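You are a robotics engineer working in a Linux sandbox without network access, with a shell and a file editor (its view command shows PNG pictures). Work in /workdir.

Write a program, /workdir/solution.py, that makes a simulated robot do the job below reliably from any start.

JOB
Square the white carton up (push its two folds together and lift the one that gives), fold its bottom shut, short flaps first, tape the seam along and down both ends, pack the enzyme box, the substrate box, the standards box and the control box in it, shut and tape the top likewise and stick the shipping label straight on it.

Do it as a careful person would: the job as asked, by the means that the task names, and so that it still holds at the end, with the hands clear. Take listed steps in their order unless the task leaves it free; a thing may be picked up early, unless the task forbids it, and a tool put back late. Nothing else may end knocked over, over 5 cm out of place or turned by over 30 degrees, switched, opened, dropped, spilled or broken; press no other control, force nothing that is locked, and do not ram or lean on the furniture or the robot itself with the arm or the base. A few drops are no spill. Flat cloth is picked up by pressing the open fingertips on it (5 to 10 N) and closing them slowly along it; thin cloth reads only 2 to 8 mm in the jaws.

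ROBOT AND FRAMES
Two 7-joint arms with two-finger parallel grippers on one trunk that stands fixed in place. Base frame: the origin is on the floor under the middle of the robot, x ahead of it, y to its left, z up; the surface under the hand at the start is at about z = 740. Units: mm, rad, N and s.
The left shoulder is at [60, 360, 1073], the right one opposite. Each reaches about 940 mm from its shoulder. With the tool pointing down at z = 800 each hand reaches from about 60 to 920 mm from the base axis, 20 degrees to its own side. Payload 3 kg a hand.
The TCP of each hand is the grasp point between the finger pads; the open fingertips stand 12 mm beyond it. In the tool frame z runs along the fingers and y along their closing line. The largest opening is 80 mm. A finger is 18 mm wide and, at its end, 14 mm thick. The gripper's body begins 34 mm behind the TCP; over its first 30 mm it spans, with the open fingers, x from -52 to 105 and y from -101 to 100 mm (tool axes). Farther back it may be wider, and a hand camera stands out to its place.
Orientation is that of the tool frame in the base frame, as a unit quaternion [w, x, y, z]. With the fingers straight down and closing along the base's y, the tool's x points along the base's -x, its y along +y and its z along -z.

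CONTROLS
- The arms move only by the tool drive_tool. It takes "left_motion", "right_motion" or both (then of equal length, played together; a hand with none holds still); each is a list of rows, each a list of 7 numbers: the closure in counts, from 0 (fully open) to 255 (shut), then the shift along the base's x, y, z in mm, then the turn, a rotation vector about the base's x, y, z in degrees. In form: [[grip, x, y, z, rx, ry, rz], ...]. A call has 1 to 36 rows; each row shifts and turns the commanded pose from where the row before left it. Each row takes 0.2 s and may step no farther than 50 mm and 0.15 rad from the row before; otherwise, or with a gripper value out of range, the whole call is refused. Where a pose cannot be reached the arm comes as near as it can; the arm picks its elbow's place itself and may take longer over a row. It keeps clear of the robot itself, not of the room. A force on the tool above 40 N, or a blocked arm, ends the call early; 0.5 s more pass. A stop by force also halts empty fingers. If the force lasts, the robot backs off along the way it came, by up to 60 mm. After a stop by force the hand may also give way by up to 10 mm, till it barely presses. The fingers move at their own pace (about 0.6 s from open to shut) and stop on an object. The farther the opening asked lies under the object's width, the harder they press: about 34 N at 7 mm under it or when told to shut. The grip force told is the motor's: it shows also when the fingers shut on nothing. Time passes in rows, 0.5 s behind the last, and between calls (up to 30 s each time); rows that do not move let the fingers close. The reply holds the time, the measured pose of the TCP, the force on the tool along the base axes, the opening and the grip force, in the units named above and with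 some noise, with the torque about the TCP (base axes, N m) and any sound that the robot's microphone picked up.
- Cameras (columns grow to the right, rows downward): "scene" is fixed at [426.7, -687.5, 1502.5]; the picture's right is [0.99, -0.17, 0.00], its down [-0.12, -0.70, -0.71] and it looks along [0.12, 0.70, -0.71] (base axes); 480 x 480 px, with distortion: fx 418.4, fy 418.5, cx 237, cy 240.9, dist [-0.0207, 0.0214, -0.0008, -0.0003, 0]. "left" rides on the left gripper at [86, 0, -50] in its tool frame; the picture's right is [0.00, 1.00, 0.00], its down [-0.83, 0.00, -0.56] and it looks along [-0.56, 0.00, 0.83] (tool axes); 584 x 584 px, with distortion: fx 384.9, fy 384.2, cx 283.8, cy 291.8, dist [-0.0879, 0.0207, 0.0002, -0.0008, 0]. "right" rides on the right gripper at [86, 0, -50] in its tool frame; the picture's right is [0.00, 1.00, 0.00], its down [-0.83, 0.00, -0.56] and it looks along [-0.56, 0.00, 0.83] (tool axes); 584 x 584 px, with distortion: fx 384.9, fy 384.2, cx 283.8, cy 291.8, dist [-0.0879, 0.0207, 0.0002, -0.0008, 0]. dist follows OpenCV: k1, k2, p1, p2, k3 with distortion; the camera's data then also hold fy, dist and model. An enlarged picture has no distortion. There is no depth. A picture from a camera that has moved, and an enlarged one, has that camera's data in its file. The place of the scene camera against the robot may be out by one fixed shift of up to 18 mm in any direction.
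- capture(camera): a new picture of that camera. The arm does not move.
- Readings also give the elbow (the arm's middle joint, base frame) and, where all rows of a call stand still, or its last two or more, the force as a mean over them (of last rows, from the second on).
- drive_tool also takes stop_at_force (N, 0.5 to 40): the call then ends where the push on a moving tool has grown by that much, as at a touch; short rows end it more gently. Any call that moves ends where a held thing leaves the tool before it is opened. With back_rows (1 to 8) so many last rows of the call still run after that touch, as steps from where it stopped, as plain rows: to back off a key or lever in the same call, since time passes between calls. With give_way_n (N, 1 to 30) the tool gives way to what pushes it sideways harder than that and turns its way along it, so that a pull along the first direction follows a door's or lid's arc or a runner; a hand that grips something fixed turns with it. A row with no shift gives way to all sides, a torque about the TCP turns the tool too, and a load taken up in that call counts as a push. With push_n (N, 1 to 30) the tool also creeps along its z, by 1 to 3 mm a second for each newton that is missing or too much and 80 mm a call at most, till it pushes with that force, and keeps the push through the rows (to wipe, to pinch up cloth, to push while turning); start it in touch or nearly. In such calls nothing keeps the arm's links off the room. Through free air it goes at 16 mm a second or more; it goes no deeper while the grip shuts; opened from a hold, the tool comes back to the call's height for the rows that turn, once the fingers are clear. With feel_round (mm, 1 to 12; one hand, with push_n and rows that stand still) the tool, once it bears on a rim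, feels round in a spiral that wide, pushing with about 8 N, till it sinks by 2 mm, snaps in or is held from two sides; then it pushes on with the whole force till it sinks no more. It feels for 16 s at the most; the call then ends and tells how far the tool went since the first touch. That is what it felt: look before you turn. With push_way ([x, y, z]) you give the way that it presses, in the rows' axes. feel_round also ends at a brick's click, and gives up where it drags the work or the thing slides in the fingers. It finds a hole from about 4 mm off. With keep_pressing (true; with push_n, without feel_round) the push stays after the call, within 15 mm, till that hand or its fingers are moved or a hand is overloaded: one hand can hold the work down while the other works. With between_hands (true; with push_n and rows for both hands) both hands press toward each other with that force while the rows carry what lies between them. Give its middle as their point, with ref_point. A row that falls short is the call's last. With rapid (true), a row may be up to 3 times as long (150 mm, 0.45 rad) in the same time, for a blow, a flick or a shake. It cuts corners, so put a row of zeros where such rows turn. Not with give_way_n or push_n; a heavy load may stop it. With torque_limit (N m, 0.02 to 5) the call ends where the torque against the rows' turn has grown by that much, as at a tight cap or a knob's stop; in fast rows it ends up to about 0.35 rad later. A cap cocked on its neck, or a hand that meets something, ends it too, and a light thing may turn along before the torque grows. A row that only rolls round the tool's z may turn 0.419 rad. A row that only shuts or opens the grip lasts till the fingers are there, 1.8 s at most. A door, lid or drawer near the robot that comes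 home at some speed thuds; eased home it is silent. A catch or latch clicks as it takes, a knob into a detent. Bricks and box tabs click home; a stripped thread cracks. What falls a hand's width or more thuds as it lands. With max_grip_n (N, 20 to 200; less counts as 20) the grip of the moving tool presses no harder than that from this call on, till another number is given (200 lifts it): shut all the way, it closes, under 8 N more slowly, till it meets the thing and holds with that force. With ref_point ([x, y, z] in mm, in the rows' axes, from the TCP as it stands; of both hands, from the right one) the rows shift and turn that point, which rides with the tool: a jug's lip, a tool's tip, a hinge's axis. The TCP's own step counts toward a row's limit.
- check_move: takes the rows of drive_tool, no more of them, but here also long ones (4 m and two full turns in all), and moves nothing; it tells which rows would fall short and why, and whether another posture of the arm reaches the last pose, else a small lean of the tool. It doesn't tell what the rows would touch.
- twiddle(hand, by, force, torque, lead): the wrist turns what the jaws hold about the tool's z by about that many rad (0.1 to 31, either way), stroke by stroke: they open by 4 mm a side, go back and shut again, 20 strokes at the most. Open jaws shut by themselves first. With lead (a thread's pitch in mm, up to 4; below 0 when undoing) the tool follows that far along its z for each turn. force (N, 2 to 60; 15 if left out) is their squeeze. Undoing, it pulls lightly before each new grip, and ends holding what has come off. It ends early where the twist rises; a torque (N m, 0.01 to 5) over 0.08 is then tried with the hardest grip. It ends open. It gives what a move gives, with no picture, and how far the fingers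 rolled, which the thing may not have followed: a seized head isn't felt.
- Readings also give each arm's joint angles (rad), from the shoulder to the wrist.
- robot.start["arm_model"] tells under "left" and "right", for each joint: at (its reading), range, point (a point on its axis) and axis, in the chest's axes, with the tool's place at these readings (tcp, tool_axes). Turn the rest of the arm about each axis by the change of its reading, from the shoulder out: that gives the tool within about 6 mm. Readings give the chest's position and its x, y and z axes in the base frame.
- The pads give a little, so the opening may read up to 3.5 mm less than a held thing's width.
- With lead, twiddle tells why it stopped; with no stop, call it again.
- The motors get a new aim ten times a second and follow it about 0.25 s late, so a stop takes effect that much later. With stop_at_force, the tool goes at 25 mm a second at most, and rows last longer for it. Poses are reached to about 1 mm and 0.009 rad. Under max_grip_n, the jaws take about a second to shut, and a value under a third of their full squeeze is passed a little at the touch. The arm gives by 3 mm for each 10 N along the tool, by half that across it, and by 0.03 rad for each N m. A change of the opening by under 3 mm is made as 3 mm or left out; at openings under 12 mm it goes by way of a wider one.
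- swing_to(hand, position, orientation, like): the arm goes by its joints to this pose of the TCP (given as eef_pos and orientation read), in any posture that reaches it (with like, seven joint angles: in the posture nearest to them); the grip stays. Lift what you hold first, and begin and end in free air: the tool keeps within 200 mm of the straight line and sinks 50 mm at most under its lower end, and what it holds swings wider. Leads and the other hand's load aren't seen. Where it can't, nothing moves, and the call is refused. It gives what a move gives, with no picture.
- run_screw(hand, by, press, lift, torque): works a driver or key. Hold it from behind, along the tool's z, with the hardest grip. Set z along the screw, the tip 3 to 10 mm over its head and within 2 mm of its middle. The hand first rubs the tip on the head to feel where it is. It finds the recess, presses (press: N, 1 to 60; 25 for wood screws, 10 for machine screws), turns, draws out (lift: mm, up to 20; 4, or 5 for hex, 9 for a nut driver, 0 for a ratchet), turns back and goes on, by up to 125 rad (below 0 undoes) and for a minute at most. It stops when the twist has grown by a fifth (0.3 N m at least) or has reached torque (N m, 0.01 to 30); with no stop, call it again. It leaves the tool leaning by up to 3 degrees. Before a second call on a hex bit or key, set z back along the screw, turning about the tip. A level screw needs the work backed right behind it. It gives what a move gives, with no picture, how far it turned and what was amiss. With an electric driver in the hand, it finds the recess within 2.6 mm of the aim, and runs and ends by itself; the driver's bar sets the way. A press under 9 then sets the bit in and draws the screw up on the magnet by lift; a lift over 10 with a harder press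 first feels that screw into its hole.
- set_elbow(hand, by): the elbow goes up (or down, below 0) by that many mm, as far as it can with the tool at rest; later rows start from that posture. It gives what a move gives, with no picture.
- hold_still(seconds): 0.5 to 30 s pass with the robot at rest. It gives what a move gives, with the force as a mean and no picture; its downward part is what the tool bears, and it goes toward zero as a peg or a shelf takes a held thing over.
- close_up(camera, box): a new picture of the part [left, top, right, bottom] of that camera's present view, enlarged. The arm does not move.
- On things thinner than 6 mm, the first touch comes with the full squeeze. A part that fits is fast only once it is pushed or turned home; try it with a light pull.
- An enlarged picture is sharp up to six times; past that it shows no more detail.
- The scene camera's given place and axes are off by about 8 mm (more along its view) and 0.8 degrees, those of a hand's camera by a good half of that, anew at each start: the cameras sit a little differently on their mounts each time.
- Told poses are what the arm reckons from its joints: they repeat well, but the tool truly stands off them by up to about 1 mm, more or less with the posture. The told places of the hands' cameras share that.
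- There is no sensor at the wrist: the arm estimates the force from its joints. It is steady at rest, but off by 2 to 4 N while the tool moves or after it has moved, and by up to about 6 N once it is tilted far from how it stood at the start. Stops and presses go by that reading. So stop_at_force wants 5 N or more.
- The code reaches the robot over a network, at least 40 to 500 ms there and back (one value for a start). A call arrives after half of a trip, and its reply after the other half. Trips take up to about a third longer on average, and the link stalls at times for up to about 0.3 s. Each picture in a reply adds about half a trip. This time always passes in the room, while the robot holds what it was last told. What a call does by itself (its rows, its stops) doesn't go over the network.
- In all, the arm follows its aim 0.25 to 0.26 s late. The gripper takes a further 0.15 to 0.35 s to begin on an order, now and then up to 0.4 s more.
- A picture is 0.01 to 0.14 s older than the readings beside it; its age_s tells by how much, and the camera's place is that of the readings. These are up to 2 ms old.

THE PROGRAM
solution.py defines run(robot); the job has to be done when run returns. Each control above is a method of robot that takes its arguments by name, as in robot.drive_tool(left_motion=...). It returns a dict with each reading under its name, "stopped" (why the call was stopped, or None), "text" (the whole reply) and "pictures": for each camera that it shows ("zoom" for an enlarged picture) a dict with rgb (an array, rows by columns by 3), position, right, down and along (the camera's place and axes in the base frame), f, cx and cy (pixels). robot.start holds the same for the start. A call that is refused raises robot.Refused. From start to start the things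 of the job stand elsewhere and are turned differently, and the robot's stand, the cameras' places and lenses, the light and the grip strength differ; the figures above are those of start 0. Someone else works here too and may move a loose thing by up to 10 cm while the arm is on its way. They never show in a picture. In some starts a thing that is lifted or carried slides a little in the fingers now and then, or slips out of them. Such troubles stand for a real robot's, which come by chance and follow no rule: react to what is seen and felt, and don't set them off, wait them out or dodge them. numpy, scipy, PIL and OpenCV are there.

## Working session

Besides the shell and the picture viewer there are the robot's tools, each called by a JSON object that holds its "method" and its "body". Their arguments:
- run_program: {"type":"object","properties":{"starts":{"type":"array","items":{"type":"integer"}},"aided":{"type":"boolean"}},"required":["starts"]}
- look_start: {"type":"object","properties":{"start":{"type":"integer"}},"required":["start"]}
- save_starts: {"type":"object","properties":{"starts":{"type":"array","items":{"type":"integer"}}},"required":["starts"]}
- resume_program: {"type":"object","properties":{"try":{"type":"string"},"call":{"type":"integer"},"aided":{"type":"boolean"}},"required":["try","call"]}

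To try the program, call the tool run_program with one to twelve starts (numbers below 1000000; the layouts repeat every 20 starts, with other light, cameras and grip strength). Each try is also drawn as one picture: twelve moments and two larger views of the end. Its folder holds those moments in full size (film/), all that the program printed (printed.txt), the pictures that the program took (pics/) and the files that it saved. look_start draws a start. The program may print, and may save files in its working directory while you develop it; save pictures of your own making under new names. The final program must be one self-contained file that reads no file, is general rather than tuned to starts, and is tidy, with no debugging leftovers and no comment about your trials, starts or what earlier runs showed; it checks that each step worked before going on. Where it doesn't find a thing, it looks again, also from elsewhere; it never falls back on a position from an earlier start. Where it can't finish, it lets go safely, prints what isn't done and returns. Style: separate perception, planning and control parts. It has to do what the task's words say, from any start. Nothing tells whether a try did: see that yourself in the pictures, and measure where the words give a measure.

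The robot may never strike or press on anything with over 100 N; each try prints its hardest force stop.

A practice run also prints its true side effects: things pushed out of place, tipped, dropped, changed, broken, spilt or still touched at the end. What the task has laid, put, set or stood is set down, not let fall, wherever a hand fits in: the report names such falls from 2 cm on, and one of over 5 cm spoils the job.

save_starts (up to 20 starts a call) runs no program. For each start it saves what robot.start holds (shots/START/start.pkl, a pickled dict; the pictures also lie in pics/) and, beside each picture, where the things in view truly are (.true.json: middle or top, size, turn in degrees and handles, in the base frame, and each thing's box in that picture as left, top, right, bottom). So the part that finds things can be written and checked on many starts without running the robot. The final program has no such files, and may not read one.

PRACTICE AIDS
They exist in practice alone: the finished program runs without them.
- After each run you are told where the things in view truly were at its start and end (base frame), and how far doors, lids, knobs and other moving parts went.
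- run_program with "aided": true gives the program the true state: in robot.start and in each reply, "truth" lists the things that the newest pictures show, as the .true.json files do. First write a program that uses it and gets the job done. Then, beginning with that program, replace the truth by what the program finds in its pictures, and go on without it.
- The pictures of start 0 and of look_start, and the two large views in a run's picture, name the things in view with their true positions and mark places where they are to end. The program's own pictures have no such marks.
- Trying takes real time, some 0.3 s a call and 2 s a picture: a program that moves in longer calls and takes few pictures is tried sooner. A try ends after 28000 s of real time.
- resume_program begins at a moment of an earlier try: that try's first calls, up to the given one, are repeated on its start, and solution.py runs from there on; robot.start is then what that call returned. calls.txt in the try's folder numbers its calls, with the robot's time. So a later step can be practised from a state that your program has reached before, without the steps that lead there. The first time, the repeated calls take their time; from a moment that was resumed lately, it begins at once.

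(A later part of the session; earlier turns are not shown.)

```bash
cd /workdir && cat src/job.py
```

```text
class Job:
    """The steps of the job. Each ends with a check and can be begun again after a Trouble."""

    def __init__(self, robot):
        self.arms = Arms(robot)
        self.mounts = {hand: np.zeros(6) for hand in HANDS}
        self.workplace = self.tube = self.carton = self.gun = self.label = None
        self.boxes, self.packed = {}, {}
        self.retrying = False
        self.surveys = 0
        self.station = None         # of the gun's roller on the carton
        self.label_grip = None      # once the label is in the fingers

    # ---- looking ----

    def look(self, **poses):
        self.arms.travel(**poses)
        return [View(self.arms.picture(hand), self.mounts[hand]) for hand in poses]

    def look_over_table(self):
        """Views of the whole table, from other places than last time."""
        poses = survey_poses(ahead=(0, -90, 40)[self.surveys % 3])
        self.surveys += 1
        self.arms.rise(*HANDS)
        views = [view for left, right in poses for view in self.look(left=left, right=right)]
        self.arms.rest(*HANDS)
        return views

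    def look_round(self, middle, find):
        """Finds the carton in both hands' views, from other places if the first don't show it."""
        self.arms.rise(*HANDS)
        views = self.look(**carton_view_poses(middle))
        self.arms.untwist()
        try:
            return find(views)
        except NotSeen:
            return find(self.look(**carton_view_poses(middle, other=True)))

    def track(self, place, hover, find):
        """Looks closely where a thing last was and follows it if it has been moved. If it isn't
        there, the whole table is searched."""
        table = self.workplace.table
        for _ in range(4):
            def nearby(points):
                return table.holds(points) & (np.linalg.norm(place.to_own(points)[..., :2], axis=-1) < 170)

            try:
                found = find(self.look(**hover(place)), nearby)
                if found.near(place, 30, 181):
                    return found
            except NotSeen:
                found = find(self.look_over_table(), table.holds)
            place = found
        raise Trouble("a thing isn't found where it seemed to be")

    def locate_tube(self, **expected):
        tube = self.tube = replace(self.tube, **expected)
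        middle = tube.at() + 85 * tube.wall_direction(tube.corner)
        self.tube = self.look_round(middle, lambda views: find_tube(views, tube))
        return self.tube

    def locate_carton(self, guess=None, **expected):
        guess = replace(guess or self.carton, **expected)
        self.carton = self.look_round(guess.lid(up=-20), lambda views: find_carton(views, guess))
        return self.carton

    def find_loose_box(self, name, views, allowed):
        def beside_gun(points):
            return allowed(points) & (abs(self.gun.to_own(points)[..., :2]) > (200, 110)).any(-1)

        return find_box(views, name, beside_gun)

    def locate_box(self, name, R=None):
        def hover(box):
            return {"left": Pose(box.at(up=165), box_grasp(box, box.size).R if R is None else R, 80)}

        self.boxes[name] = self.track(self.boxes[name], hover, partial(self.find_loose_box, name))
        return self.boxes[name]

    def locate_gun(self):
        self.arms.rest("right")
        self.gun = self.track(self.gun, lambda gun: {"right": gun_view_pose(gun)}, find_gun)
        return self.gun

    def locate_label(self):
        def hover(label):
            top = label.at(up=FEEDER_HEIGHT)
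            return {"right": viewing(top + (-90, 0, 260), top)}

        self.arms.rest(*HANDS)
        self.label = self.track(self.label, hover, find_label)
        return self.label

    def survey(self):
        views = self.look_over_table()
        self.mounts = fit_mounts([views[0::2], views[1::2]])
        views = [view.remounted(self.mounts[hand]) for view, hand in zip(views, itertools.cycle(HANDS))]
        table = find_table(views)
        self.gun = find_gun(views, table.holds)
        self.workplace = Workplace(table, self.gun)
        self.tube = search_tube(views, table)
        self.label = find_label(views, table.holds)
        self.boxes = {name: self.find_loose_box(name, views, table.holds) for name in BOX_SIZES}

    # ---- making room ----

    @contextmanager
    def holding_box(self, name, grasp):
        """Grips the box. After a Trouble it is set down again where it was taken."""
        arms = self.arms
        arms.reach(left=shifted(grasp, 50 * Z))
        arms.move_one("left", grasp, gentle=True)
        arms.set_opening("left", 0)
        try:
            if abs(arms.width("left") + 1.5 - self.boxes[name].size[1]) > 4:
                raise Trouble(f"the {name} box isn't in the fingers")
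            yield
        except Trouble:
            if arms.still_holds("left"):
                if level_distance(arms.aim["left"].p, grasp.p) > 10:
                    arms.rise("left")
                    arms.reach(left=Pose(grasp.p + 220 * Z, grasp.R))
                arms.set_down("left", shifted(grasp, Z), 15)
            arms.set_opening("left", grasp.opening)
            raise

    def slide_box(self, name, pull):
        box = self.boxes[name]
        on_top = Pose(box.at(up=box.size[2] + PAD), DOWN, 0)
        self.arms.drag("left", [on_top, shifted(on_top, pull)], 115)
        self.boxes[name] = replace(box, x=box.x + pull[0], y=box.y + pull[1])

    def park_boxes(self):
        arms = self.arms
        while move := next_parking_move(self.workplace, self.boxes):
            name, slot = move
            box = self.locate_box(name)
            pull = forward_pull(self.workplace, self.tube, self.boxes, name)
            if pull is not None:
                self.slide_box(name, pull)
                box = self.locate_box(name)
            grasp, goal = box_grasp(box, box.size), box_grasp(slot, box.size)
            with self.holding_box(name, grasp):
                arms.move_one("left", Pose(grasp.p + 55 * Z), Pose(goal.p + 55 * Z, goal.R), step=25)
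                arms.set_down("left", shifted(goal, Z), 15)
            arms.set_opening("left", goal.opening)
            arms.shift("left", 130 * Z)
            self.boxes[name] = Box(slot.x, slot.y, slot.yaw, box.size)

    def lay_down(self, name):
        arms, box = self.arms, self.boxes[name]
        grasp, path = laying_down_path(box)
        with self.holding_box(name, grasp):
            arms.move_one("left", *path, Pose(), step=6)
        self.note("laid down")
        arms.set_opening("left", grasp.opening)
        arms.shift("left", 130 * Z)
        self.boxes[name] = replace(box, size=BOX_SIZES[name])

    def ready_box(self, name):
        """Finds the box, and brings it back into line if it has been moved or has fallen."""
        for _ in range(4):
            box = self.locate_box(name, leaning(rot(Z, 15) @ Y, -10))
            if not any(box.near(slot, 15, 15, 180) for slot in self.workplace.slots):
                self.park_boxes()
            elif box.on_end:
                self.lay_down(name)
            else:
                return box
        raise Trouble(f"the {name} box doesn't lie ready")

    # ---- setting the carton up ----

    def drag_flat(self, tube, goal):
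        arms = self.arms
        left, right = dragging_poses(tube, 110)
        arms.reach(left=left, right=right)
        arms.move_both([dragging_poses(tube, 20)], step=25)
        arms.move_both([dragging_poses(tube, 8)], step=3)
        self.note("drag")
        off_gun = replace(tube, y=max(tube.y + 15, goal.y))
        arms.move_both([dragging_poses(off_gun.towards(goal, share), 8) for share in np.linspace(0, 1, 16)], step=12)
        arms.move_both([dragging_poses(goal, 8), dragging_poses(goal, 40)], step=15)

    def place_flat(self):
        goal = self.workplace.lying
        for _ in range(3):
            if self.locate_tube().near(goal, 12, 4):
                return
            self.drag_flat(self.tube, goal)
            self.tube = Tube(goal.x, goal.y, goal.yaw)
        raise Trouble("the flat carton doesn't lie where there is room")

    def square_up(self):
        """Pushes the folds together. The left hand does most of the way, to spare the right one's reach."""
        arms, start = self.arms, self.tube
        first = min(start.corner, 80)
        tube = self.tube = start.towards(self.workplace.squared)

        def at_folds(corner, gap=0.0):
            now = start.towards(tube, (cos(first) - cos(corner)) / (cos(first) - cos(88)))
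            return fold_stop_pose(now, corner, gap), fold_lift_pose(now, corner, gap)

        left, right = at_folds(first, 14)
        arms.reach(left=shifted(left, 180 * Z), right=shifted(right, 110 * Z))
        arms.move_both([(shifted(left, 8 * Z), shifted(right, 8 * Z))], step=15)
        arms.move_both([(left, right)], step=2)
        self.note("down")
        arms.move_both([at_folds(first)], step=2)
        arms.move_both([at_folds(corner) for corner in (8, 14, 20, 30, 45, 60, 70, 80, 88) if corner > first],
                       step=6, turn=3)
        arms.move_one("right", upper_wall_pose(tube, 88, -2), step=2)
        self.note("press")
        arms.shift("left", 16 * tube.across - 4 * Z, step=1.5)
        arms.move_one("left", Pose(arms.aim["left"].p + 20 * tube.across + 50 * Z),
                      Pose(tube.at(0, 300, 280), leaning(tube.across, 0)), step=20)
        # The creases spring back, so they are bent as far past square and held there.
        over = [upper_wall_pose(tube, corner, -3) for corner in np.linspace(88, 134, 20)]
        arms.move_one("right", *over)
        arms.wait(20)
        self.note("over")
        arms.move_one("right", *over[::-1])
        arms.shift("right", 20 * Z, step=5)
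        if abs(self.locate_tube(corner=90).corner - 90) > 14:
            raise Trouble("the carton doesn't stand square")

    def stand_bottom_up(self):
        arms, tube, goal = self.arms, self.tube, self.workplace.standing
        path = standing_up_path(tube, goal)
        arms.rest(*HANDS)
        ahead = opened(shifted(path[0], -50 * tube.along), 40)
        arms.move_one("right", Pose(ahead.p + 130 * Z), exact=False)
        arms.reach(right=shifted(ahead, 70 * Z))
        arms.move_one("right", ahead, path[0], Pose(), step=15)
        with self.pinching_flap("right"):
            self.note("pinch")
            arms.move_one("right", *path)
            self.note("stood")
        self.locate_carton(Carton(goal.x, goal.y, goal.yaw, RIM_BOTTOM_UP))

    @contextmanager
    def pinching_flap(self, hand):
        self.arms.set_opening(hand, 0)
        try:
            if not 1.5 < self.arms.width(hand) < 8:
                raise Trouble("the flap isn't in the fingers")
            yield
        finally:
            self.arms.set_opening(hand, 40)

    # ---- folding ----

    def spread_long_flaps(self):
        arms, carton = self.arms, self.carton

        def both(*numbers):
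            return [spreading_pose(carton, side, *numbers) for side in (1, -1)]

        left, right = both(0, 140, -60)
        arms.reach(left=left, right=right)
        arms.move_both([both(0, 118, 18), both(0, 68, 18)], step=15)
        arms.move_both([both(angle) for angle in (*range(0, -86, -5), -85, -85, -85, -85)])
        self.note("spread")
        arms.move_both([both(angle) for angle in range(-80, -29, -10)] + [both(-30, 160)])
        carton = self.locate_carton(left=-46, right=-46)
        if max(carton.left, carton.right) > -30:
            raise Trouble("the long flaps don't stay spread")

    def open_near_flap(self):
        """Bends it out of the packing arm's way, while the other hand holds the far flap."""
        arms, carton = self.arms, self.carton
        pinch = Pose(carton.at(HALF_LENGTH, 15, carton.rim + 68), leaning(carton.across, 8), 40)
        above = shifted(pinch, 50 * Z), near_flap_opening_pose(carton, 0, 115, 8)
        aside = shifted(above[0], 170 * carton.across), shifted(above[1], -170 * carton.across)
        arms.move_both([aside], exact=False)
        arms.reach(left=above[0], right=above[1])
        arms.move_both([(pinch, near_flap_opening_pose(carton, 0, 68, 8))], step=12)
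        angles = (*range(0, -76, -5), *[-75] * 5, -60, -45, -30)
        with self.pinching_flap("left"):
            arms.move_one("right", *(near_flap_opening_pose(carton, angle) for angle in angles))
            self.note("near flap")
        arms.move_both([above, aside], exact=False)
        if self.locate_carton(near_flap=-40).near_flap > -25:
            raise Trouble("the near flap doesn't stay open")

    def fold_short_flaps(self, near_angle):
        """Bends them far in and holds them there, so that they spring back only to about level."""
        arms, carton = self.arms, self.carton
        lag = min(carton.near_flap, 0)

        def both(angle, *numbers):
            return (short_flap_pose(carton, 1, angle, *numbers),
                    short_flap_pose(carton, -1, min(angle + lag * np.interp(angle, (0, 90), (1, 0)), near_angle), *numbers))

        left, right = both(0, 110, 10)
        arms.reach_side_by_side(left=left, right=right)
        self.note("ready")
        arms.move_both([both(0, 50, 10), both(0, 50, 2)], step=12)
        arms.move_both([both(angle) for angle in range(5, 156, 5)])
        arms.wait(6)
        self.note("short")
        arms.move_both([both(angle) for angle in range(150, 84, -10)])
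        left, right = (shifted(pose, 120 * Z) for pose in both(90))
        arms.move_both([(left, right), (shifted(left, 200 * carton.across), shifted(right, -200 * carton.across))],
                       exact=False)
        carton = self.locate_carton(near_flap=0.6 * near_angle, far_flap=90)
        if min(carton.near_flap, carton.far_flap) < 55:
            raise Trouble("the short flaps don't stay folded")

    def approach_long_flaps(self, along, **sides):
        carton = self.carton
        outside = {hand: long_flap_pose(carton, side, along, -48, 35) for hand, side in sides.items()}
        self.arms.reach(**{hand: shifted(pose, 120 * Z + 15 * sides[hand] * carton.across)
                           for hand, pose in outside.items()})
        self.arms.move(step=15, **{hand: [shifted(pose, 12 * sides[hand] * carton.across),
                                          long_flap_pose(carton, sides[hand], along, -48, 8)]
                                   for hand, pose in outside.items()})

    def turn_long_flaps(self, along, angles, **sides):
        self.arms.move(**{hand: [long_flap_pose(self.carton, side, along, angle) for angle in angles]
                          for hand, side in sides.items()})

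    def fold_long_flaps(self):
        arms, carton = self.arms, self.carton
        shutting, along = range(-45, 91, 3), 0
        if carton.rim == RIM_BOTTOM_UP:
            self.approach_long_flaps(along, left=1, right=-1)
            self.turn_long_flaps(along, shutting, left=1, right=-1)
< truncated lines 330-406 >
...    raise
        finally:
            if arms.still_holds("right"):
                self.put_gun_back()

    def put_gun_back(self):
        arms, home = self.arms, self.workplace.gun
        path = gun_raising_path(home, home)[::-1]
        above = path[0]
        arms.move_one("right", Pose(vec(*above.p[:2], max(arms.aim["right"].p[2], above.p[2])), above.R),
                      step=30, exact=False)
        arms.reach(right=above)
        arms.move_one("right", *path, step=10, turn=4.5)
        self.note("laid")
        arms.set_opening("right", 60)
        self.gun = home

    def roll(self, *stations, **options):
        """Leads the roller through stations of (along, up, lean, twist), turning about it."""
        path = []
        for station in stations:
            station = np.pad(vec(station), (0, 4 - len(station)))
            count = int(abs(station[2] - self.station[2]) / 3) + 2
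            path += [taping_pose(self.carton, *s) for s in np.linspace(self.station, station, count)[1:]]
            self.station = station
        self.arms.move_one("right", *path, **options)

    def bear_on(self, station_at, normal, force):
        """Goes deeper by the millimetre till the roller presses with this force; returns how deep."""
        unloaded = self.arms.force("right")
        for depth in range(1, 20):
            self.roll(station_at(depth))
            if (self.arms.force("right") - unloaded) @ normal > force:
                return depth
        raise Trouble("the roller doesn't meet the carton")

    def hold_flaps_down(self):
        arms, path = self.arms, holding_down_path(self.carton)
        arms.reach(left=shifted(path[0], 45 * Z))
        unloaded = arms.force("left")
        arms.move_one("left", *path, step=10)
        self.note("touching")
        arms.press_down("left", 15, unloaded)
        self.note(f"held {arms.aim['left'].p[2]-path[-1].p[2]:.1f}")
        view = self.look(right=carton_view_poses(self.carton.lid(up=-20))["right"])
        with suppress(NotSeen):
            self.carton = self.carton.towards(find_carton(view, replace(self.carton, left=90, right=90)))

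    def tape_far_end(self):
        """Up the far wall. The handle yields in the pads, so the hand keeps closing in."""
        arms, carton = self.arms, self.carton
        self.station = vec(145, 50, 0, 0)
        behind = taping_pose(carton, *self.station)
        arms.move_one("right", Pose(vec(behind.p[0] - 60, arms.aim["right"].p[1], behind.p[2])), step=30, exact=False)
        arms.reach(right=behind)
        self.roll((142, -TAIL), step=20)
        self.note("free")
        self.roll((124, -TAIL), (118, -4), step=3)
        self.note("up")
        self.roll((118, 17), step=3)
        self.note("edge")

    def tape_along(self, unstrained):
        """Along the seam, the left hand moving out of the way once the tape holds the flaps."""
        arms, carton = self.arms, self.carton
        start = 118 - 3.2 * gun_twist(arms.width("right") - unstrained)
        self.roll((start, 17, -10), step=4, turn=3)
        up = 16 - self.bear_on(lambda depth: (start, 16 - depth, -10), Z, 7.5)
        self.note(f"top {up}")
        self.roll((45, up - 0.5, -10), step=8)
        self.note("top")
        arms.shift("left", 30 * Z, step=5)
        arms.shift("left", 10 * Z + 230 * carton.across, step=25, exact=False)
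        self.roll((-113, up - 0.5, -8), (-113, up - 0.5, -8), (-119, up + 7, -8), step=8)
        self.note("end")

    def tape_near_end(self, unstrained):
        """Over the edge with the handle upright, down the wall with it level, and tilted to cut."""
        arms, carton = self.arms, self.carton
        self.roll((-130, 15, 5), (-139, 9, 25), (-142, 6, 80), step=4, turn=3)
        arms.take_aim_from_readings("right")
        astride_tape = press_pose(carton.lid(60), -carton.along, 0, 80)
        arms.move_one("left", shifted(astride_tape, 30 * Z + 230 * carton.across), exact=False)
        arms.reach(left=shifted(astride_tape, 20 * Z))
        arms.move_one("left", shifted(astride_tape, -6 * Z), step=4)
        twist = gun_twist(arms.width("right") - unstrained)
        self.roll((-140, -9, 80, twist), step=4)
        self.note("round")
        wall = self.bear_on(lambda depth: (depth - 139, -9, 80, twist), -carton.along, 6) - 139
        self.note(f"wall {wall}")
        self.roll((wall + 1.5, -TAIL, 80, twist), step=3)
        self.note("near wall")
        twist = gun_twist(arms.width("right") - unstrained)
        self.roll((wall - 2, -TAIL, 50, twist), turn=3)
        arms.sounds = ""
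        for lean in range(44, 28, -3):
            self.roll(*[(wall - 2, -TAIL, lean, twist)] * 2, turn=1.5)
            if "snap" in arms.sounds:
                break
        self.note(f"cut {lean}")
        self.roll((-175, -TAIL, 40), step=8)

    def tape_seam(self):
        arms = self.arms
        if self.retrying:
            self.arms.rest(*HANDS)
            self.ready_gun()
        self.hold_flaps_down()
        with self.holding_gun():
            unstrained = arms.width("right")
            self.tape_far_end()
            self.tape_along(unstrained)
            self.tape_near_end(unstrained)
            arms.shift("left", 20 * Z, step=5)
            arms.shift("left", 40 * Z + 200 * self.carton.across, exact=False)
            self.roll((-175, 60, 30), step=30, exact=False)
        carton = self.locate_carton(left=90, right=90)
        if min(tape_cover(self.look(**end_view_poses(carton)), carton)) < 0.85:
            raise Trouble("the tape doesn't cover the seam and both ends")

    def turn_over(self):
        arms, carton, goal = self.arms, self.carton, self.workplace.standing
        start, end = carton.at(up=109), goal.at(up=80)
        high = (start + end) / 2 * (1, 1, 0) + (TABLE_Z + 185) * Z

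        def both(middle, roll, gap):
            turn = (goal.yaw - carton.yaw) * roll / 180
            return [squeezing_pose(carton, side, middle, roll, gap, turn) for side in (1, -1)]

        left, right = both(start + 150 * Z, 0, 70)
        arms.rest(*HANDS)
        arms.reach(left=left, right=right)
        arms.move_both([both(start, 0, 25)], step=25)
        arms.move_both([both(start, 0, -3.5)], step=3)
        self.note("squeeze")
        way = np.transpose([start + 30 * Z, high, high, end + 25 * Z])
        try:
            arms.move_both([both(vec([np.interp(roll, (0, 40, 130, 180), part) for part in way]), roll, -3.5)
                            for roll in range(0, 181, 6)], step=15)
        except Trouble:
            arms.move_both([both(high, 90, -3.5), both(high, 0, -3.5), both(start, 0, -3.5)], step=15, exact=False)
            raise
        arms.move_both([both(end - 0.5 * Z, 180, -3.5)] * 3 + [both(end, 180, 10)], step=4)
        arms.move_both([both(end + 30 * Z, 180, 60)]
                       + [both(end + 220 * Z, roll, 120) for roll in (180, 120, 60, 0)], exact=False)
        self.locate_carton(Carton(goal.x, goal.y, goal.yaw, RIM_UPRIGHT))

    # ---- packing ----

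    def reach_over_carton(self, pose):
        """Above a pose in the carton, with the elbow up so that the forearm will clear the flaps."""
        self.arms.reach(left=pose._replace(p=vec(*pose.p[:2], TABLE_Z + 240)))
        self.arms.raise_elbow("left")
        self.note("above")

    def put_in(self, name):
        arms, carton, box = self.arms, self.carton, self.ready_box(name)
        berth = free_berth(carton, name, box.size, self.packed.values())
        grasp, goal = packing_grasp(box, berth), packing_pose(carton, box.size, berth)
        entry = shifted(goal, 35 * Z + (5, -6)[berth.row] * carton.along)
        off_edge = grasp.p - 70 * box.leftwards
        arms.reach(left=shifted(grasp, 150 * Z))
        with self.holding_box(name, grasp):
            arms.move_one("left", Pose(grasp.p + 6 * Z), Pose(off_edge + 20 * Z), step=12)
            arms.move_one("left", Pose(off_edge + 200 * Z), step=25)
            self.reach_over_carton(entry)
            arms.move_one("left", shifted(entry, 25 * Z), step=15)
            arms.move_one("left", entry, shifted(goal, 22 * Z), step=5, gentle=True)
            arms.set_down("left", goal, 14)
        self.note(f"down {tuple(vars(berth).values())}")
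        arms.set_opening("left", box.size[1] + (24, 12)[berth.row])
        arms.move_one("left", entry, step=8)
        arms.shift("left", 180 * Z, step=25)

    def lies_inside(self, name):
        self.locate_carton()
        self.arms.rest("right")
        try:
            self.packed[name] = find_box(self.look(left=inside_view_pose(self.carton)), name, self.carton.holds, 5)
        except NotSeen:
            return False
        self.boxes.pop(name, None)
        return True

    def pack(self, name):
        arms = self.arms
        if not (self.retrying and self.lies_inside(name)):
            arms.rest(*HANDS)
            self.put_in(name)
            if not self.lies_inside(name):
                raise Trouble(f"the {name} box isn't in the carton")
        for _ in range(3):
            path = nudging_path(self.carton, name, self.packed[name])
            if path:
                self.reach_over_carton(path[0])
                arms.move_one("left", path[0], step=15)
                arms.move_one("left", *path, step=6, turn=4, gentle=True)
                arms.shift("left", 180 * Z, step=25)
                self.lies_inside(name)

    # ---- labelling ----

    def turn_for_label(self):
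        arms, carton = self.arms, self.carton
        goal = replace(self.workplace.standing, yaw=LabelGrip.suited_to(self.label).carton_yaw)
        if carton.near(goal, 60, 15):
            return
        left, right = turning_poses(carton, 40)
        arms.rest(*HANDS)
        arms.move_both([(shifted(left, vec(0, 120, 100)), shifted(right, vec(0, -120, 100)))], exact=False)
        arms.reach(left=left, right=right)
        way = [carton.towards(goal, share) for share in np.linspace(0, 1, 25)]
        arms.move_both([turning_poses(place, -4) for place in way] + [turning_poses(way[-1], up) for up in (-4, 20)], step=8)
        if not self.locate_carton(way[-1]).near(goal, 60, 15):
            raise Trouble("the carton didn't turn along")

    def peel_label(self):
        arms, label = self.arms, self.locate_label()
        grip = replace(LabelGrip.suited_to(label), side=1 if self.carton.yaw > 40 else -1)
        edge = label.at(LABEL_OVERHANG - LABEL_LENGTH / 2, 0, FEEDER_HEIGHT)
        pinch = grip.pose(edge, label.along, 48, back=25)
        arms.move_one("right", Pose(vec(520, -420, TABLE_Z + 260), DOWN, 60), exact=False)
        arms.reach(right=shifted(pinch, 100 * Z))
        arms.move_one("right", shifted(pinch, 25 * Z - 8 * label.along), shifted(pinch, -8 * label.along), pinch, step=10)
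        self.note("at label")
        arms.move_one("right", *(Pose(opening=w) for w in (45, 30, 20, 0, 0, 0)))
        self.note("pinched")
        arms.shift("right", 40 * Z - 12 * label.along, step=3)
        arms.shift("right", 110 * Z + 30 * label.along, step=10, exact=False)
        self.note("peeled")
        self.label_grip = grip

    def stick_label(self):
        arms, carton, grip = self.arms, self.carton, self.label_grip
        arms.move_one("right", Pose(vec(580, arms.aim["right"].p[1] + 100, TABLE_Z + 300)),
                      grip.over(carton, -20, 170, 30), exact=False)
        arms.reach(right=grip.over(carton, -20, 100, 30))
        arms.wait(1)
        self.note("over")
        arms.move_one("right", *(grip.over(carton, *numbers) for numbers in ((-22, 84, 30), (-28, 76, 35), (-35, 66, 42))),
                      step=3, turn=2)
        self.note("draped")

        def press(along, up):
            return grip.pressing_pose(carton, along, up)

        arms.reach(left=shifted(press(90, 150), 100 * Y))
        arms.reach(left=press(75, 45))
        arms.move_one("left", press(47, 15), press(47, -3), Pose(), Pose(), step=4)
        self.note("pinned")
        arms.set_opening("right", 16)
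        arms.shift("right", -45 * carton.along, step=3)
        self.note("off")
        arms.shift("right", vec(0, -150, 100), exact=False)
        for along in (28, 10, -10, -28, -47):
            arms.shift("left", 18 * Z)
            arms.move_one("left", press(along, 15), press(along, -3), Pose(), step=5)
        self.note("pressed")
        arms.rest(*HANDS)
        if print_cover(self.look(**carton_view_poses(carton.lid())), carton, LABEL_ACROSS) < 0.05:
            raise Trouble("the label isn't on the carton")

    # ---- the whole ----

    def withdraw(self):
        """Takes the hands clear: first out from under any flap, then up."""
        arms = self.arms
        arms.wait(0.5)
        arms.take_aim_from_readings(*HANDS)
        for hand in HANDS:
            pose = arms.aim[hand]
            if self.carton and not self.carton.holds(pose.p) and level_distance(pose.p, self.carton.at()) < 220:
                arms.back_off(hand)
        arms.rest(*HANDS)

    def attempt(self, step):
        """Does a step; after a Trouble it looks how things stand and begins again."""
        for tried in range(TRIES):
            self.retrying = tried > 0
            try:
                if self.retrying:
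                    self.withdraw()
                    if self.carton:
                        self.locate_carton()
                    elif self.tube:
                        self.locate_tube()
                step()
                return True
            except Trouble as trouble:
                print(f"Trouble: {trouble}.")
        return False

    def steps(self):
        def closing(face, near_angle):
            return [(f"fold the short flaps of the {face}", partial(self.fold_short_flaps, near_angle)),
                    (f"fold the long flaps of the {face}", self.fold_long_flaps),
                    (f"tape the {face}", self.tape_seam)]

        return [("find the things", self.survey), ("line the boxes up", self.park_boxes),
                ("bring the flat carton to hand", self.place_flat), ("square it up", self.square_up),
                ("stand it bottom up", self.stand_bottom_up), ("spread the bottom's flaps", self.spread_long_flaps),
                *closing("bottom", 155),
                ("turn the carton over", self.turn_over), ("spread the top's flaps", self.spread_long_flaps),
                ("open the near flap", self.open_near_flap),
                *((f"pack the {name} box", partial(self.pack, name)) for name in BOX_SIZES),
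                *closing("top", 124),
                ("turn the carton for the label", self.turn_for_label), ("peel the label off", self.peel_label),
                ("stick the label on", self.stick_label)]


def run(robot):
    job = Job(robot)
    steps = job.steps()
    while steps and job.attempt(steps[0][1]):
        del steps[0]
    with suppress(Trouble):
        job.withdraw()
    print("Not done: " + "; ".join(name for name, _ in steps) if steps else "The job is done.")
```

```bash
cd /workdir && sed -n 322,410p src/job.py; cat src/arms.py; cat src/extra.py; cat src/aid.py
```

```text
                          for hand, side in sides.items()})

    def fold_long_flaps(self):
        arms, carton = self.arms, self.carton
        shutting, along = range(-45, 91, 3), 0
        if carton.rim == RIM_BOTTOM_UP:
            self.approach_long_flaps(along, left=1, right=-1)
            self.turn_long_flaps(along, shutting, left=1, right=-1)
        else:
            # The near flap stands up too far to be passed, so it is held down for the first.
            along = -62
            holding = Pose(carton.lid(-90, -40, PAD - CARD), leaning(-carton.across, 0), 50)
            arms.reach(right=shifted(holding, 110 * Z))
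            arms.move_one("right", shifted(holding, 25 * Z), shifted(holding, 4 * Z), step=15)
            arms.move_one("right", shifted(holding, -7 * Z), step=2)
            self.note("rim")
            self.approach_long_flaps(along, left=1)
            self.turn_long_flaps(along, shutting, left=1)
            arms.shift("right", 15 * Z, step=5)
            arms.move_one("right", shifted(holding, 120 * Z), shifted(holding, 120 * Z - 150 * carton.across))
            self.approach_long_flaps(along, right=-1)
            self.turn_long_flaps(along, shutting, right=-1)
        arms.wait(6)
        self.note("long")
        self.turn_long_flaps(along, range(90, 30, -5), left=1, right=-1)
        arms.move_both([[Pose(arms.aim[hand].p + 70 * Z + 150 * side * carton.across)
                         for hand, side in zip(HANDS, (1, -1))]], exact=False)
        carton = self.locate_carton(left=53, right=53)
        if min(carton.left, carton.right) < 35:
            raise Trouble("the long flaps don't stay folded")

    # ---- taping ----

    def relay_gun(self):
        arms, gun, home = self.arms, self.gun, self.workplace.gun
        grasp, *path = (gun_tipping_path if gun.on_edge else gun_relaying_path)(gun, home)
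        arms.reach(right=Pose(vec(*grasp.p[:2], SAFE_Z), grasp.R, 70))
        arms.move_one("right", grasp, gentle=True)
        arms.set_opening("right", 0)
        self.note("relay")
        try:
            arms.move_one("right", *path, step=15, turn=5)
            self.note("relaid")
            self.gun = home
        finally:
            arms.set_opening("right", 70)
            arms.back_off("right")

    def gun_lies_ready(self):
        return self.locate_gun().rest == "plate" and self.gun.near(self.workplace.gun, 45, 25)

    def ready_gun(self):
        """Lays the gun back in its place if it has been moved or has fallen."""
        home = self.workplace.gun
        for _ in range(4):
            if self.gun_lies_ready():
                return
            gun = self.gun
            in_line = replace(home, yaw=gun.yaw + wrap(home.yaw - gun.yaw, 180), rest=gun.rest)
            if gun.on_edge or gun.near(in_line, 30, 15):
                self.relay_gun()
            else:
                self.arms.drag("right", gun_sliding_path(gun, in_line), 230)
                self.gun = in_line

    @contextmanager
    def holding_gun(self):
        """Takes the gun up, and afterwards puts it back where it first lay."""
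        arms = self.arms
        if not self.gun_lies_ready():
            raise Trouble("the tape gun doesn't lie ready")
        grasp = gun_grasp(self.gun)
        arms.reach(right=shifted(grasp, 40 * Z))
        arms.move_one("right", grasp, Pose(), step=8)
        arms.set_opening("right", 0)
        if abs(arms.width("right") - GUN_HANDLE_WIDTH) > 4:
            arms.set_opening("right", grasp.opening)
            raise Trouble("the tape gun isn't in the fingers")
        try:
            arms.move_one("right", *gun_raising_path(self.gun, self.workplace.gun))
            self.note("raised")
            yield
        except Trouble:
            arms.rise(*HANDS)
            raise
        finally:
            if arms.still_holds("right"):
                self.put_gun_back()


# ======================================================================================
# Control
# ======================================================================================

EASY_POSTURE = (0, 0, 0, 2.2, 0, 1, 0)
ELBOWS_OUT = {"left": (-0.6, 0.9, 1.0, 1.6, -0.9, 1.3, -0.7), "right": (1.8, 0.7, -1.0, 2.0, 0.7, 0.9, -1.1)}
SAFE_Z = TABLE_Z + 340
TRIES = 5


class Arms:
    """Moves the hands along lists of poses and keeps the newest readings."""

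    def __init__(self, robot):
        self.robot = robot
        self.readings = robot.start
        self.sounds = ""
        self.aim = {hand: opened(self.pose(hand), self.width(hand)) for hand in HANDS}

    def pose(self, hand):
        w, x, y, z = self.readings[hand + "_orientation"]
        return Pose(vec(self.readings[hand + "_eef_pos"]), Rotation.from_quat([x, y, z, w]).as_matrix())

    def force(self, hand):
        return vec(self.readings[hand + "_ft_force"])

    def width(self, hand):
        return self.readings[hand + "_grip_width"]

    def joints(self, hand):
        return vec(self.readings[hand + "_joint angles"])

    def miss(self, hand, goal):
        """How far the hand is from a pose, in mm or in degrees."""
        pose = self.pose(hand)
        return max(np.linalg.norm(pose.p - goal.p), np.degrees(Rotation.from_matrix(pose.R @ goal.R.T).magnitude()))

    def still_holds(self, hand):
        self.wait(1.5)
        return self.width(hand) > 15

    def call(self, control, **arguments):
        try:
            reply = getattr(self.robot, control)(**arguments)
        except self.robot.Refused as refusal:
            raise Trouble(f"{control} was refused: {refusal}") from refusal
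        if "left_eef_pos" in reply:
            self.readings = reply
        self.sounds += str(reply.get("heard") or "")
        return reply

    def picture(self, camera):
        return self.call("capture", camera=camera)["pictures"][camera]

    def wait(self, seconds):
        self.call("hold_still", seconds=seconds)

    def take_aim_from_readings(self, *hands):
        for hand in hands:
            self.aim[hand] = opened(self.pose(hand), self.aim[hand].opening)

    def in_steps(self, paths, step, turn):
        """Cuts equally long paths into rows that the hands play together."""
        last = {hand: self.aim[hand] for hand in paths}
        for poses in zip(*paths.values()):
            goal = {hand: Pose(*(old if new is None else new for old, new in zip(last[hand], pose)))
                    for hand, pose in zip(paths, poses)}
            shift = {hand: goal[hand].p - last[hand].p for hand in paths}
            spin = {hand: Rotation.from_matrix(goal[hand].R @ last[hand].R.T).as_rotvec()
                    for hand in paths}
            count = int(np.ceil(max(max(1, np.linalg.norm(shift[hand]) / step,
                                        np.linalg.norm(spin[hand]) / np.radians(turn))
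                                    for hand in paths)))
            for share in np.arange(1, count + 1) / count:
                yield {hand: Pose(last[hand].p + shift[hand] * share,
                                  Rotation.from_rotvec(spin[hand] * share).as_matrix() @ last[hand].R,
                                  goal[hand].opening) for hand in paths}
            last = goal

    def row_to(self, hand, pose):
        last, self.aim[hand] = self.aim[hand], pose
        closure = int(round(np.clip(255 * (1 - pose.opening / 80), 0, 255)))
        spin = Rotation.from_matrix(pose.R @ last.R.T).as_rotvec(degrees=True)
        return [closure, *map(float, pose.p - last.p), *map(float, spin)]

    def move(self, step=40.0, turn=8.0, exact=True, gentle=False, **paths):
        """Plays left= and/or right= lists of poses, at most `step` and `turn` in a row. A stop
        is a Trouble, and so are a pose out of reach, if `exact`, and a touch, if `gentle`."""
        guard = {"stop_at_force": 10} if gentle else {}
        steps = list(self.in_steps(paths, step, turn))
        for first in range(0, len(steps), 36):
            reply = self.call("drive_tool", **guard, **{
                hand + "_motion": [self.row_to(hand, poses[hand]) for poses in steps[first:first + 36]]
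                for hand in paths})
            if reply["stopped"]:
                self.take_aim_from_readings(*HANDS)
                raise Trouble(f"the arm stopped: {reply['stopped']}")
            for hand in paths:
                if any(key.startswith(f"{hand} hand out of reach") for key in reply):
                    miss = self.miss(hand, self.aim[hand])
                    self.take_aim_from_readings(hand)
                    if exact and miss > 6:
                        raise Trouble(f"the {hand} hand fell {miss:.0f} mm short")

    def move_one(self, hand, *poses, **options):
        self.move(**{hand: poses}, **options)

    def move_both(self, pairs, **options):
        left, right = zip(*pairs)
        self.move(left=left, right=right, **options)

    def shift(self, hand, shift, **options):
        self.move_one(hand, Pose(self.aim[hand].p + shift), **options)

    def drag(self, hand, path, clearance):
        """Comes down from `clearance` over the first pose, presses on what lies there and slides it along."""
        self.reach(**{hand: shifted(path[0], clearance * Z)})
        self.move_one(hand, shifted(path[0], 5 * Z), step=20)
        self.press_down(hand, 6, self.force(hand))
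        depth = self.aim[hand].p - path[0].p
        self.move_one(hand, *(shifted(pose, depth) for pose in path), step=5, turn=3)
        self.shift(hand, clearance * Z)

    def back_off(self, hand):
        self.shift(hand, -60 * self.aim[hand].R[:, 2], step=15, exact=False)

    def set_down(self, hand, goal, slack):
        """Moves gently to a pose; what the hand holds may touch down up to `slack` before it."""
        try:
            self.move_one(hand, Pose(goal.p, goal.R), step=4, gentle=True)
        except Trouble:
            if self.miss(hand, goal) > slack:
                raise

    def set_opening(self, hand, opening):
        self.move_one(hand, Pose(opening=opening), Pose())

    def travel(self, **goals):
        """Goes through free air towards one pose a hand. A wide turn leads through the wrist's
        middle position, since the shorter way round may be barred by its stops."""
        paths = {hand: [goal, Pose(), Pose()] for hand, goal in goals.items()}
        if any(np.trace(goal.R @ self.aim[hand].R.T) < 0 for hand, goal in goals.items()):
            for hand, goal in goals.items():
                paths[hand].insert(0, Pose((self.aim[hand].p + goal.p) / 2, DOWN))
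        self.move(exact=False, **paths)

    def reach(self, **goals):
        """Travels, and makes up for what the way fell short."""
        self.travel(**goals)
        if any(self.miss(hand, goal) > 3 for hand, goal in goals.items()):
            self.wait(0.5)
            self.take_aim_from_readings(*goals)
            self.move(**{hand: [goal, Pose()] for hand, goal in goals.items()})
        self.take_aim_from_readings(*goals)

    def swing(self, hand, pose, posture):
        """Goes by the joints to a pose high in free air, in the posture nearest the given one."""
        x, y, z, w = map(float, Rotation.from_matrix(pose.R).as_quat())
        reply = self.call("swing_to", hand=hand, position=list(map(float, pose.p)),
                          orientation=[w, x, y, z], like=list(map(float, posture)))
        self.take_aim_from_readings(hand)
        if reply["stopped"]:
            raise Trouble(f"the arm stopped: {reply['stopped']}")

    def untwist(self):
        """Brings an elbow that has wandered aside up again. The hands have to be high."""
        for hand in HANDS:
            joints = self.joints(hand)
            if abs(joints[2]) > 1.3 or joints[1] < -0.8:
                self.swing(hand, self.pose(hand), EASY_POSTURE)

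    def raise_elbow(self, hand):
        self.call("set_elbow", hand=hand, by=200)

    def reach_side_by_side(self, **goals):
        """For poses one behind the other: the elbows are turned outwards first, high up, since
        the forearms would bar each other's way."""
        high = {hand: goal._replace(p=vec(goal.p[0], goal.p[1] + 170 * (hand == "left"), SAFE_Z))
                for hand, goal in goals.items()}
        self.travel(**high)
        for hand in HANDS:
            self.swing(hand, high[hand], ELBOWS_OUT[hand])
        self.reach(**goals)

    def press_down(self, hand, force, unloaded):
        """Goes deeper in small steps till the hand presses with this force."""
        for _ in range(8):
            if self.force(hand)[2] - unloaded[2] < force:
                self.shift(hand, -1.5 * Z)

    def rise(self, *hands):
        """Straight up, to above everything on the table."""
        self.move(exact=False, **{hand: [Pose(np.maximum(self.aim[hand].p, (-np.inf, -np.inf, SAFE_Z)))]
                                  for hand in hands})

    def rest(self, *hands):
        """Up and to the hand's own side, and out of any twisted posture."""
        rest = {hand: Pose(vec(480, SHOULDER[hand][1] * 1.2, SAFE_Z), DOWN) for hand in hands}
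        self.rise(*hands)
        for hand in hands:
            if abs(self.joints(hand)[6]) > 2.4:
                self.swing(hand, rest[hand], EASY_POSTURE)
        self.move(exact=False, **{hand: [rest[hand]] for hand in hands})
        for hand in hands:
            if np.abs(self.joints(hand) - EASY_POSTURE).max() > 0.8:
                self.swing(hand, rest[hand], EASY_POSTURE)


def test(s):
    a=s.arms; s.gun=Gun(**vars(s.gun)); s.workplace.gun=Gun(**vars(s.workplace.gun))
    a.rest(*HANDS)
    for h in (60,200,20,130,250):
        s.ready_gun(); s.locate_carton(); a.rest(*HANDS); g=gun_grasp(s.gun); a.reach(right=shifted(g,40*Z)); a.move_one('right',g,Pose(),step=8); a.set_opening('right',0)
        try:
            a.move_one('right',*gun_raising_path(s.gun,s.workplace.gun)); a.shift('right',h*Z)
        except Trouble as t: say(t)
        a.set_opening('right',80); a.wait(2); a.picture('scene'); say('dropped',NCALL[0])
    s.ready_gun(); a.picture('scene')
_mo=Arms.move_one
def mo(s,h,*p,**k):
    if len(p)>50:
        for i in range(0,len(p),8): _mo(s,h,*p[i:i+8],**k); s.picture('scene'); print('   ',i,s.force(h))
    else: _mo(s,h,*p,**k)
TRIES=1; Job.tape_seam=test

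# ---------------- development only ----------------
import pickle,base64,time
np.set_printoptions(precision=1,suppress=True,linewidth=200)
import builtins
OUT=open('log.txt','w')
def print(*a): builtins.print(*[str(x).replace('np.float64','').replace('np.float32','') for x in a],file=OUT,flush=True)
def say(*a): print(*a); builtins.print(*[str(x)[:130] for x in a])
TRUE={}; FIRST={}; FRESH=set(); LOG=[]; NCALL=[0]; PICS=[]
def soak(r,moved):
    if moved: FRESH.clear(); PICS.clear()
    for t in r.get('truth') or []: TRUE[t['name']]=t; FIRST.setdefault(t['name'],t); FRESH.add(t['name'])
_call=Arms.call
def call(s,control,**k):
    if control=='swing_to': print('  swing',NCALL[0]+1,k['hand'],np.round(s.readings[k['hand']+'_joint angles'],1).tolist())
    r=_call(s,control,**k); NCALL[0]+=1; soak(r,control not in('capture','swing_to'))
    if r.get('heard') and set(str(r['heard']).replace(',',' ').replace("'",' ').replace('[',' ').replace(']',' ').split())-{'rip'}: print('  heard',NCALL[0],str(r['heard'])[:60])
    if r.get('stopped'): print('  STOP',NCALL[0],r['stopped'][:90],*[np.round(r[h+'_eef_pos']) for h in HANDS])
    for key in r:
        if 'out of reach' in key: h=key.split()[0]; d=np.linalg.norm(s.pose(h).p-s.aim[h].p); print('  short',NCALL[0],h,round(d),np.round(r[h+'_joint angles'],2).tolist())
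    return r
Arms.call=call
def true_gun(): t=TRUE['blue tape gun']; return Gun(*t['centre'][:2],t['yaw'])
def true_label(): t=TRUE['shipping label']; return Place(*t['centre'][:2],t['yaw']+90)
def true_box(n):
    t=TRUE[n+' box']; L,W,H=BOX_SIZES[n]; h=t['foot_top_z'][1]-t['foot_top_z'][0]; size=min([(L,W,H),(L,H,W),(H,W,L)],key=lambda s:abs(s[2]-h))
    return Box(*t['centre'][:2],t['yaw'] if size[2]!=L else 102,size)
def true_tube():
    t=TRUE['white carton']; w=[n for n in('white carton left wall','white carton right wall') if n in FRESH]
    return Tube(*t['centre'][:2],t['yaw']+90,TRUE[w[0]]['now'] if w else 180-TRUE['white carton back wall']['now'])
def true_carton(g):
    up=g.rim==RIM_UPRIGHT; s=-1 if up else 1; own={'front':(0,HALF_WIDTH),'back':(0,-HALF_WIDTH),'left':(s*HALF_LENGTH,0),'right':(-s*HALF_LENGTH,0)}; P=[];Q=[]
    for n in FRESH:
        w=n.split()
        if n=='white carton': P.append(own['front']); Q.append(TRUE[n]['centre'][:2])
        elif w[0]=='white' and w[-1]=='wall': P.append(own[w[2]]); Q.append(TRUE[n]['centre'][:2])
        elif w[0]=='white' and w[-1]=='flap': P.append(own[w[2]]); Q.append(TRUE[n]['pivot'][:2])
    P=np.c_[np.array(P),np.zeros(len(P))]; Q=np.array(Q); P[:,0]+=P[:,1]*s*cos(true_tube().corner)
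    x=optimize.least_squares(lambda x:(Place(*x).to_base(P)[:,:2]-Q).ravel(),[g.x,g.y,g.yaw])
    if abs(x.fun).max()>2.5: print('TRUTH FIT',abs(x.fun).max())
    a=lambda n,d:TRUE[k]['now'] if (k:=f"white carton {n} {'top' if up else 'bottom'} flap") in FRESH else d
    return Carton(*x.x,g.rim,a('front',g.left),a('back',g.right),a('left' if up else 'right',g.near_flap),a('right' if up else 'left',g.far_flap))
def show(o): return ' '.join(f'{v:.1f}' if np.isscalar(v) and not isinstance(v,str) else str(v) for v in vars(o).values()) if hasattr(o,'yaw') else str(o)
def note(s,tag):
    a=s.arms; snd=a.sounds.count('rip'); a.sounds=a.sounds.replace('rip','')
    print(' ',NCALL[0],tag,*[f"{h[0]}{a.force(h).round().astype(int)}w{a.width(h):.1f}q"+','.join(f'{v:.1f}' for v in a.readings[h+'_joint angles']) for h in HANDS],f'rip{snd}' if snd else '')
Job.note=note
JOB=[None]
def watch(nm,true):
    f=globals()[nm]
    def w(views,*a):
        e=dict(fn=nm,step=JOB[0].now,call=NCALL[0],eyes=[list(v.picture['position']) for v in views],args=[enc(x) for x in a if not callable(x)],mounts=JOB[0].mounts,true=None); LOG.append(e); STAT.clear()
        try: t=true(*a) if FRESH else None; e['true']=enc(t)
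        except Exception as x: t=None
        try: o=f(views,*a)
        except Trouble as x: print('  unseen',NCALL[0],nm,x,round(STAT.get('support',0),2)); raise
        e['got']=enc(o); d={k:v-getattr(t,k) for k,v in vars(o).items() if k not in('rim','size','skew','rest')} if t else {}
        if nm=='find_gun' and t: d=dict(zip('xy',o.to_base(29*Z)-t.at()),yaw=wrap(d['yaw']))
        if nm=='find_box' and t: d['yaw']=wrap(d['yaw'],180); d['h']=o.size[2]-t.size[2]
        if nm=='find_carton' and min(o.left,o.right)>35: d.pop('near_flap',0); d.pop('far_flap',0)
        bad={k:round(float(v),1) for k,v in d.items() if abs(v)>{'x':3.5,'y':3.5,'yaw':2.5,'h':0}.get(k,6)}
        inside=f'{JOB[0].carton.to_own(o.at()).round()[:2]}' if nm=='find_box' and len(a)>2 else ''
        print(' ',NCALL[0],nm[5:],a[0] if nm=='find_box' else '',show(o),inside,'s%.2f'%STAT.get('support',0),STAT.get('box',''),bad or '')
        if bad and JOB[0].now not in('survey','park'): say('  off',NCALL[0],JOB[0].now,nm,bad)
        return o
    globals()[nm]=w
watch('find_tube',lambda g:true_tube()); watch('find_carton',true_carton); watch('find_box',lambda n,*a:true_box(n)); watch('find_gun',lambda a:true_gun()); watch('find_label',lambda a:true_label())
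for nm in('tape_cover','print_cover'):
    def w(*a,_f=globals()[nm],_n=nm): o=_f(*a); (say if np.min(o)<(.95 if _n[0]=='t' else .12) else print)(' ',_n,NCALL[0],np.round(o,2).tolist()); return o
    globals()[nm]=w
def enc(o):
    if hasattr(o,'__dataclass_fields__'): return ('@',type(o).__name__,{k:enc(v) for k,v in vars(o).items()})
    return {k:enc(v) for k,v in o.items()} if isinstance(o,dict) else o
def dec(o):
    if isinstance(o,tuple) and len(o) and isinstance(o[0],str) and o[0]=='@': return globals()[o[1]](**dec(o[2]))
    return {k:dec(v) for k,v in o.items()} if isinstance(o,dict) else o
def state(j): return enc({k:v for k,v in vars(j).items() if k not in('arms',)})
NAMES='survey park flat square stand open1 short1 long1 tape1 flip open2 near enzyme substrate standards control short2 long2 tape2 turn peel label'.split()
_print=print
def print(*a):
    if str(a[0]).startswith('Trouble'): say('AGAIN',JOB[0].now,NCALL[0],a[0].replace('Trouble: ','').replace('the arm stopped: stopped in ','').replace('the force on the tool passed its limit','force').split(' (the')[0].split(';')[0][:80]); JOB[0].note(''); JOB[0].arms.picture('scene')
    else: _print(*a)
def run(robot):
    global TRIES
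    soak(robot.start,True); j=JOB[0]=Job(robot); steps=list(zip(NAMES,[f for _,f in j.steps()],strict=True)); marks={}
    if FROM:
        d=pickle.loads(base64.b64decode(FROM[1])); vars(j).update(dec(d['state'])); NCALL[0]=d['call']; TRUE.update(d['true']); steps=steps[NAMES.index(FROM[0]):]
    try:
        for n,f in steps:
            j.now=n; j.arms.wait(.5); marks[n]=dict(call=NCALL[0],state=state(j),true=dict(TRUE)); print(n,NCALL[0],j.arms.readings['time'])
            if n==UPTO: return
            if not j.attempt(f): say('FAILED',n); return
        if 'shipping label' in TRUE: t=TRUE['shipping label']; say('label',j.carton.to_own(vec(t['centre'])),round(t['yaw']+90-j.carton.yaw,1),t['foot_top_z'])
        j.withdraw()
    finally:
        pickle.dump(dict(marks=marks,log=LOG),open('log.pkl','wb'))
```

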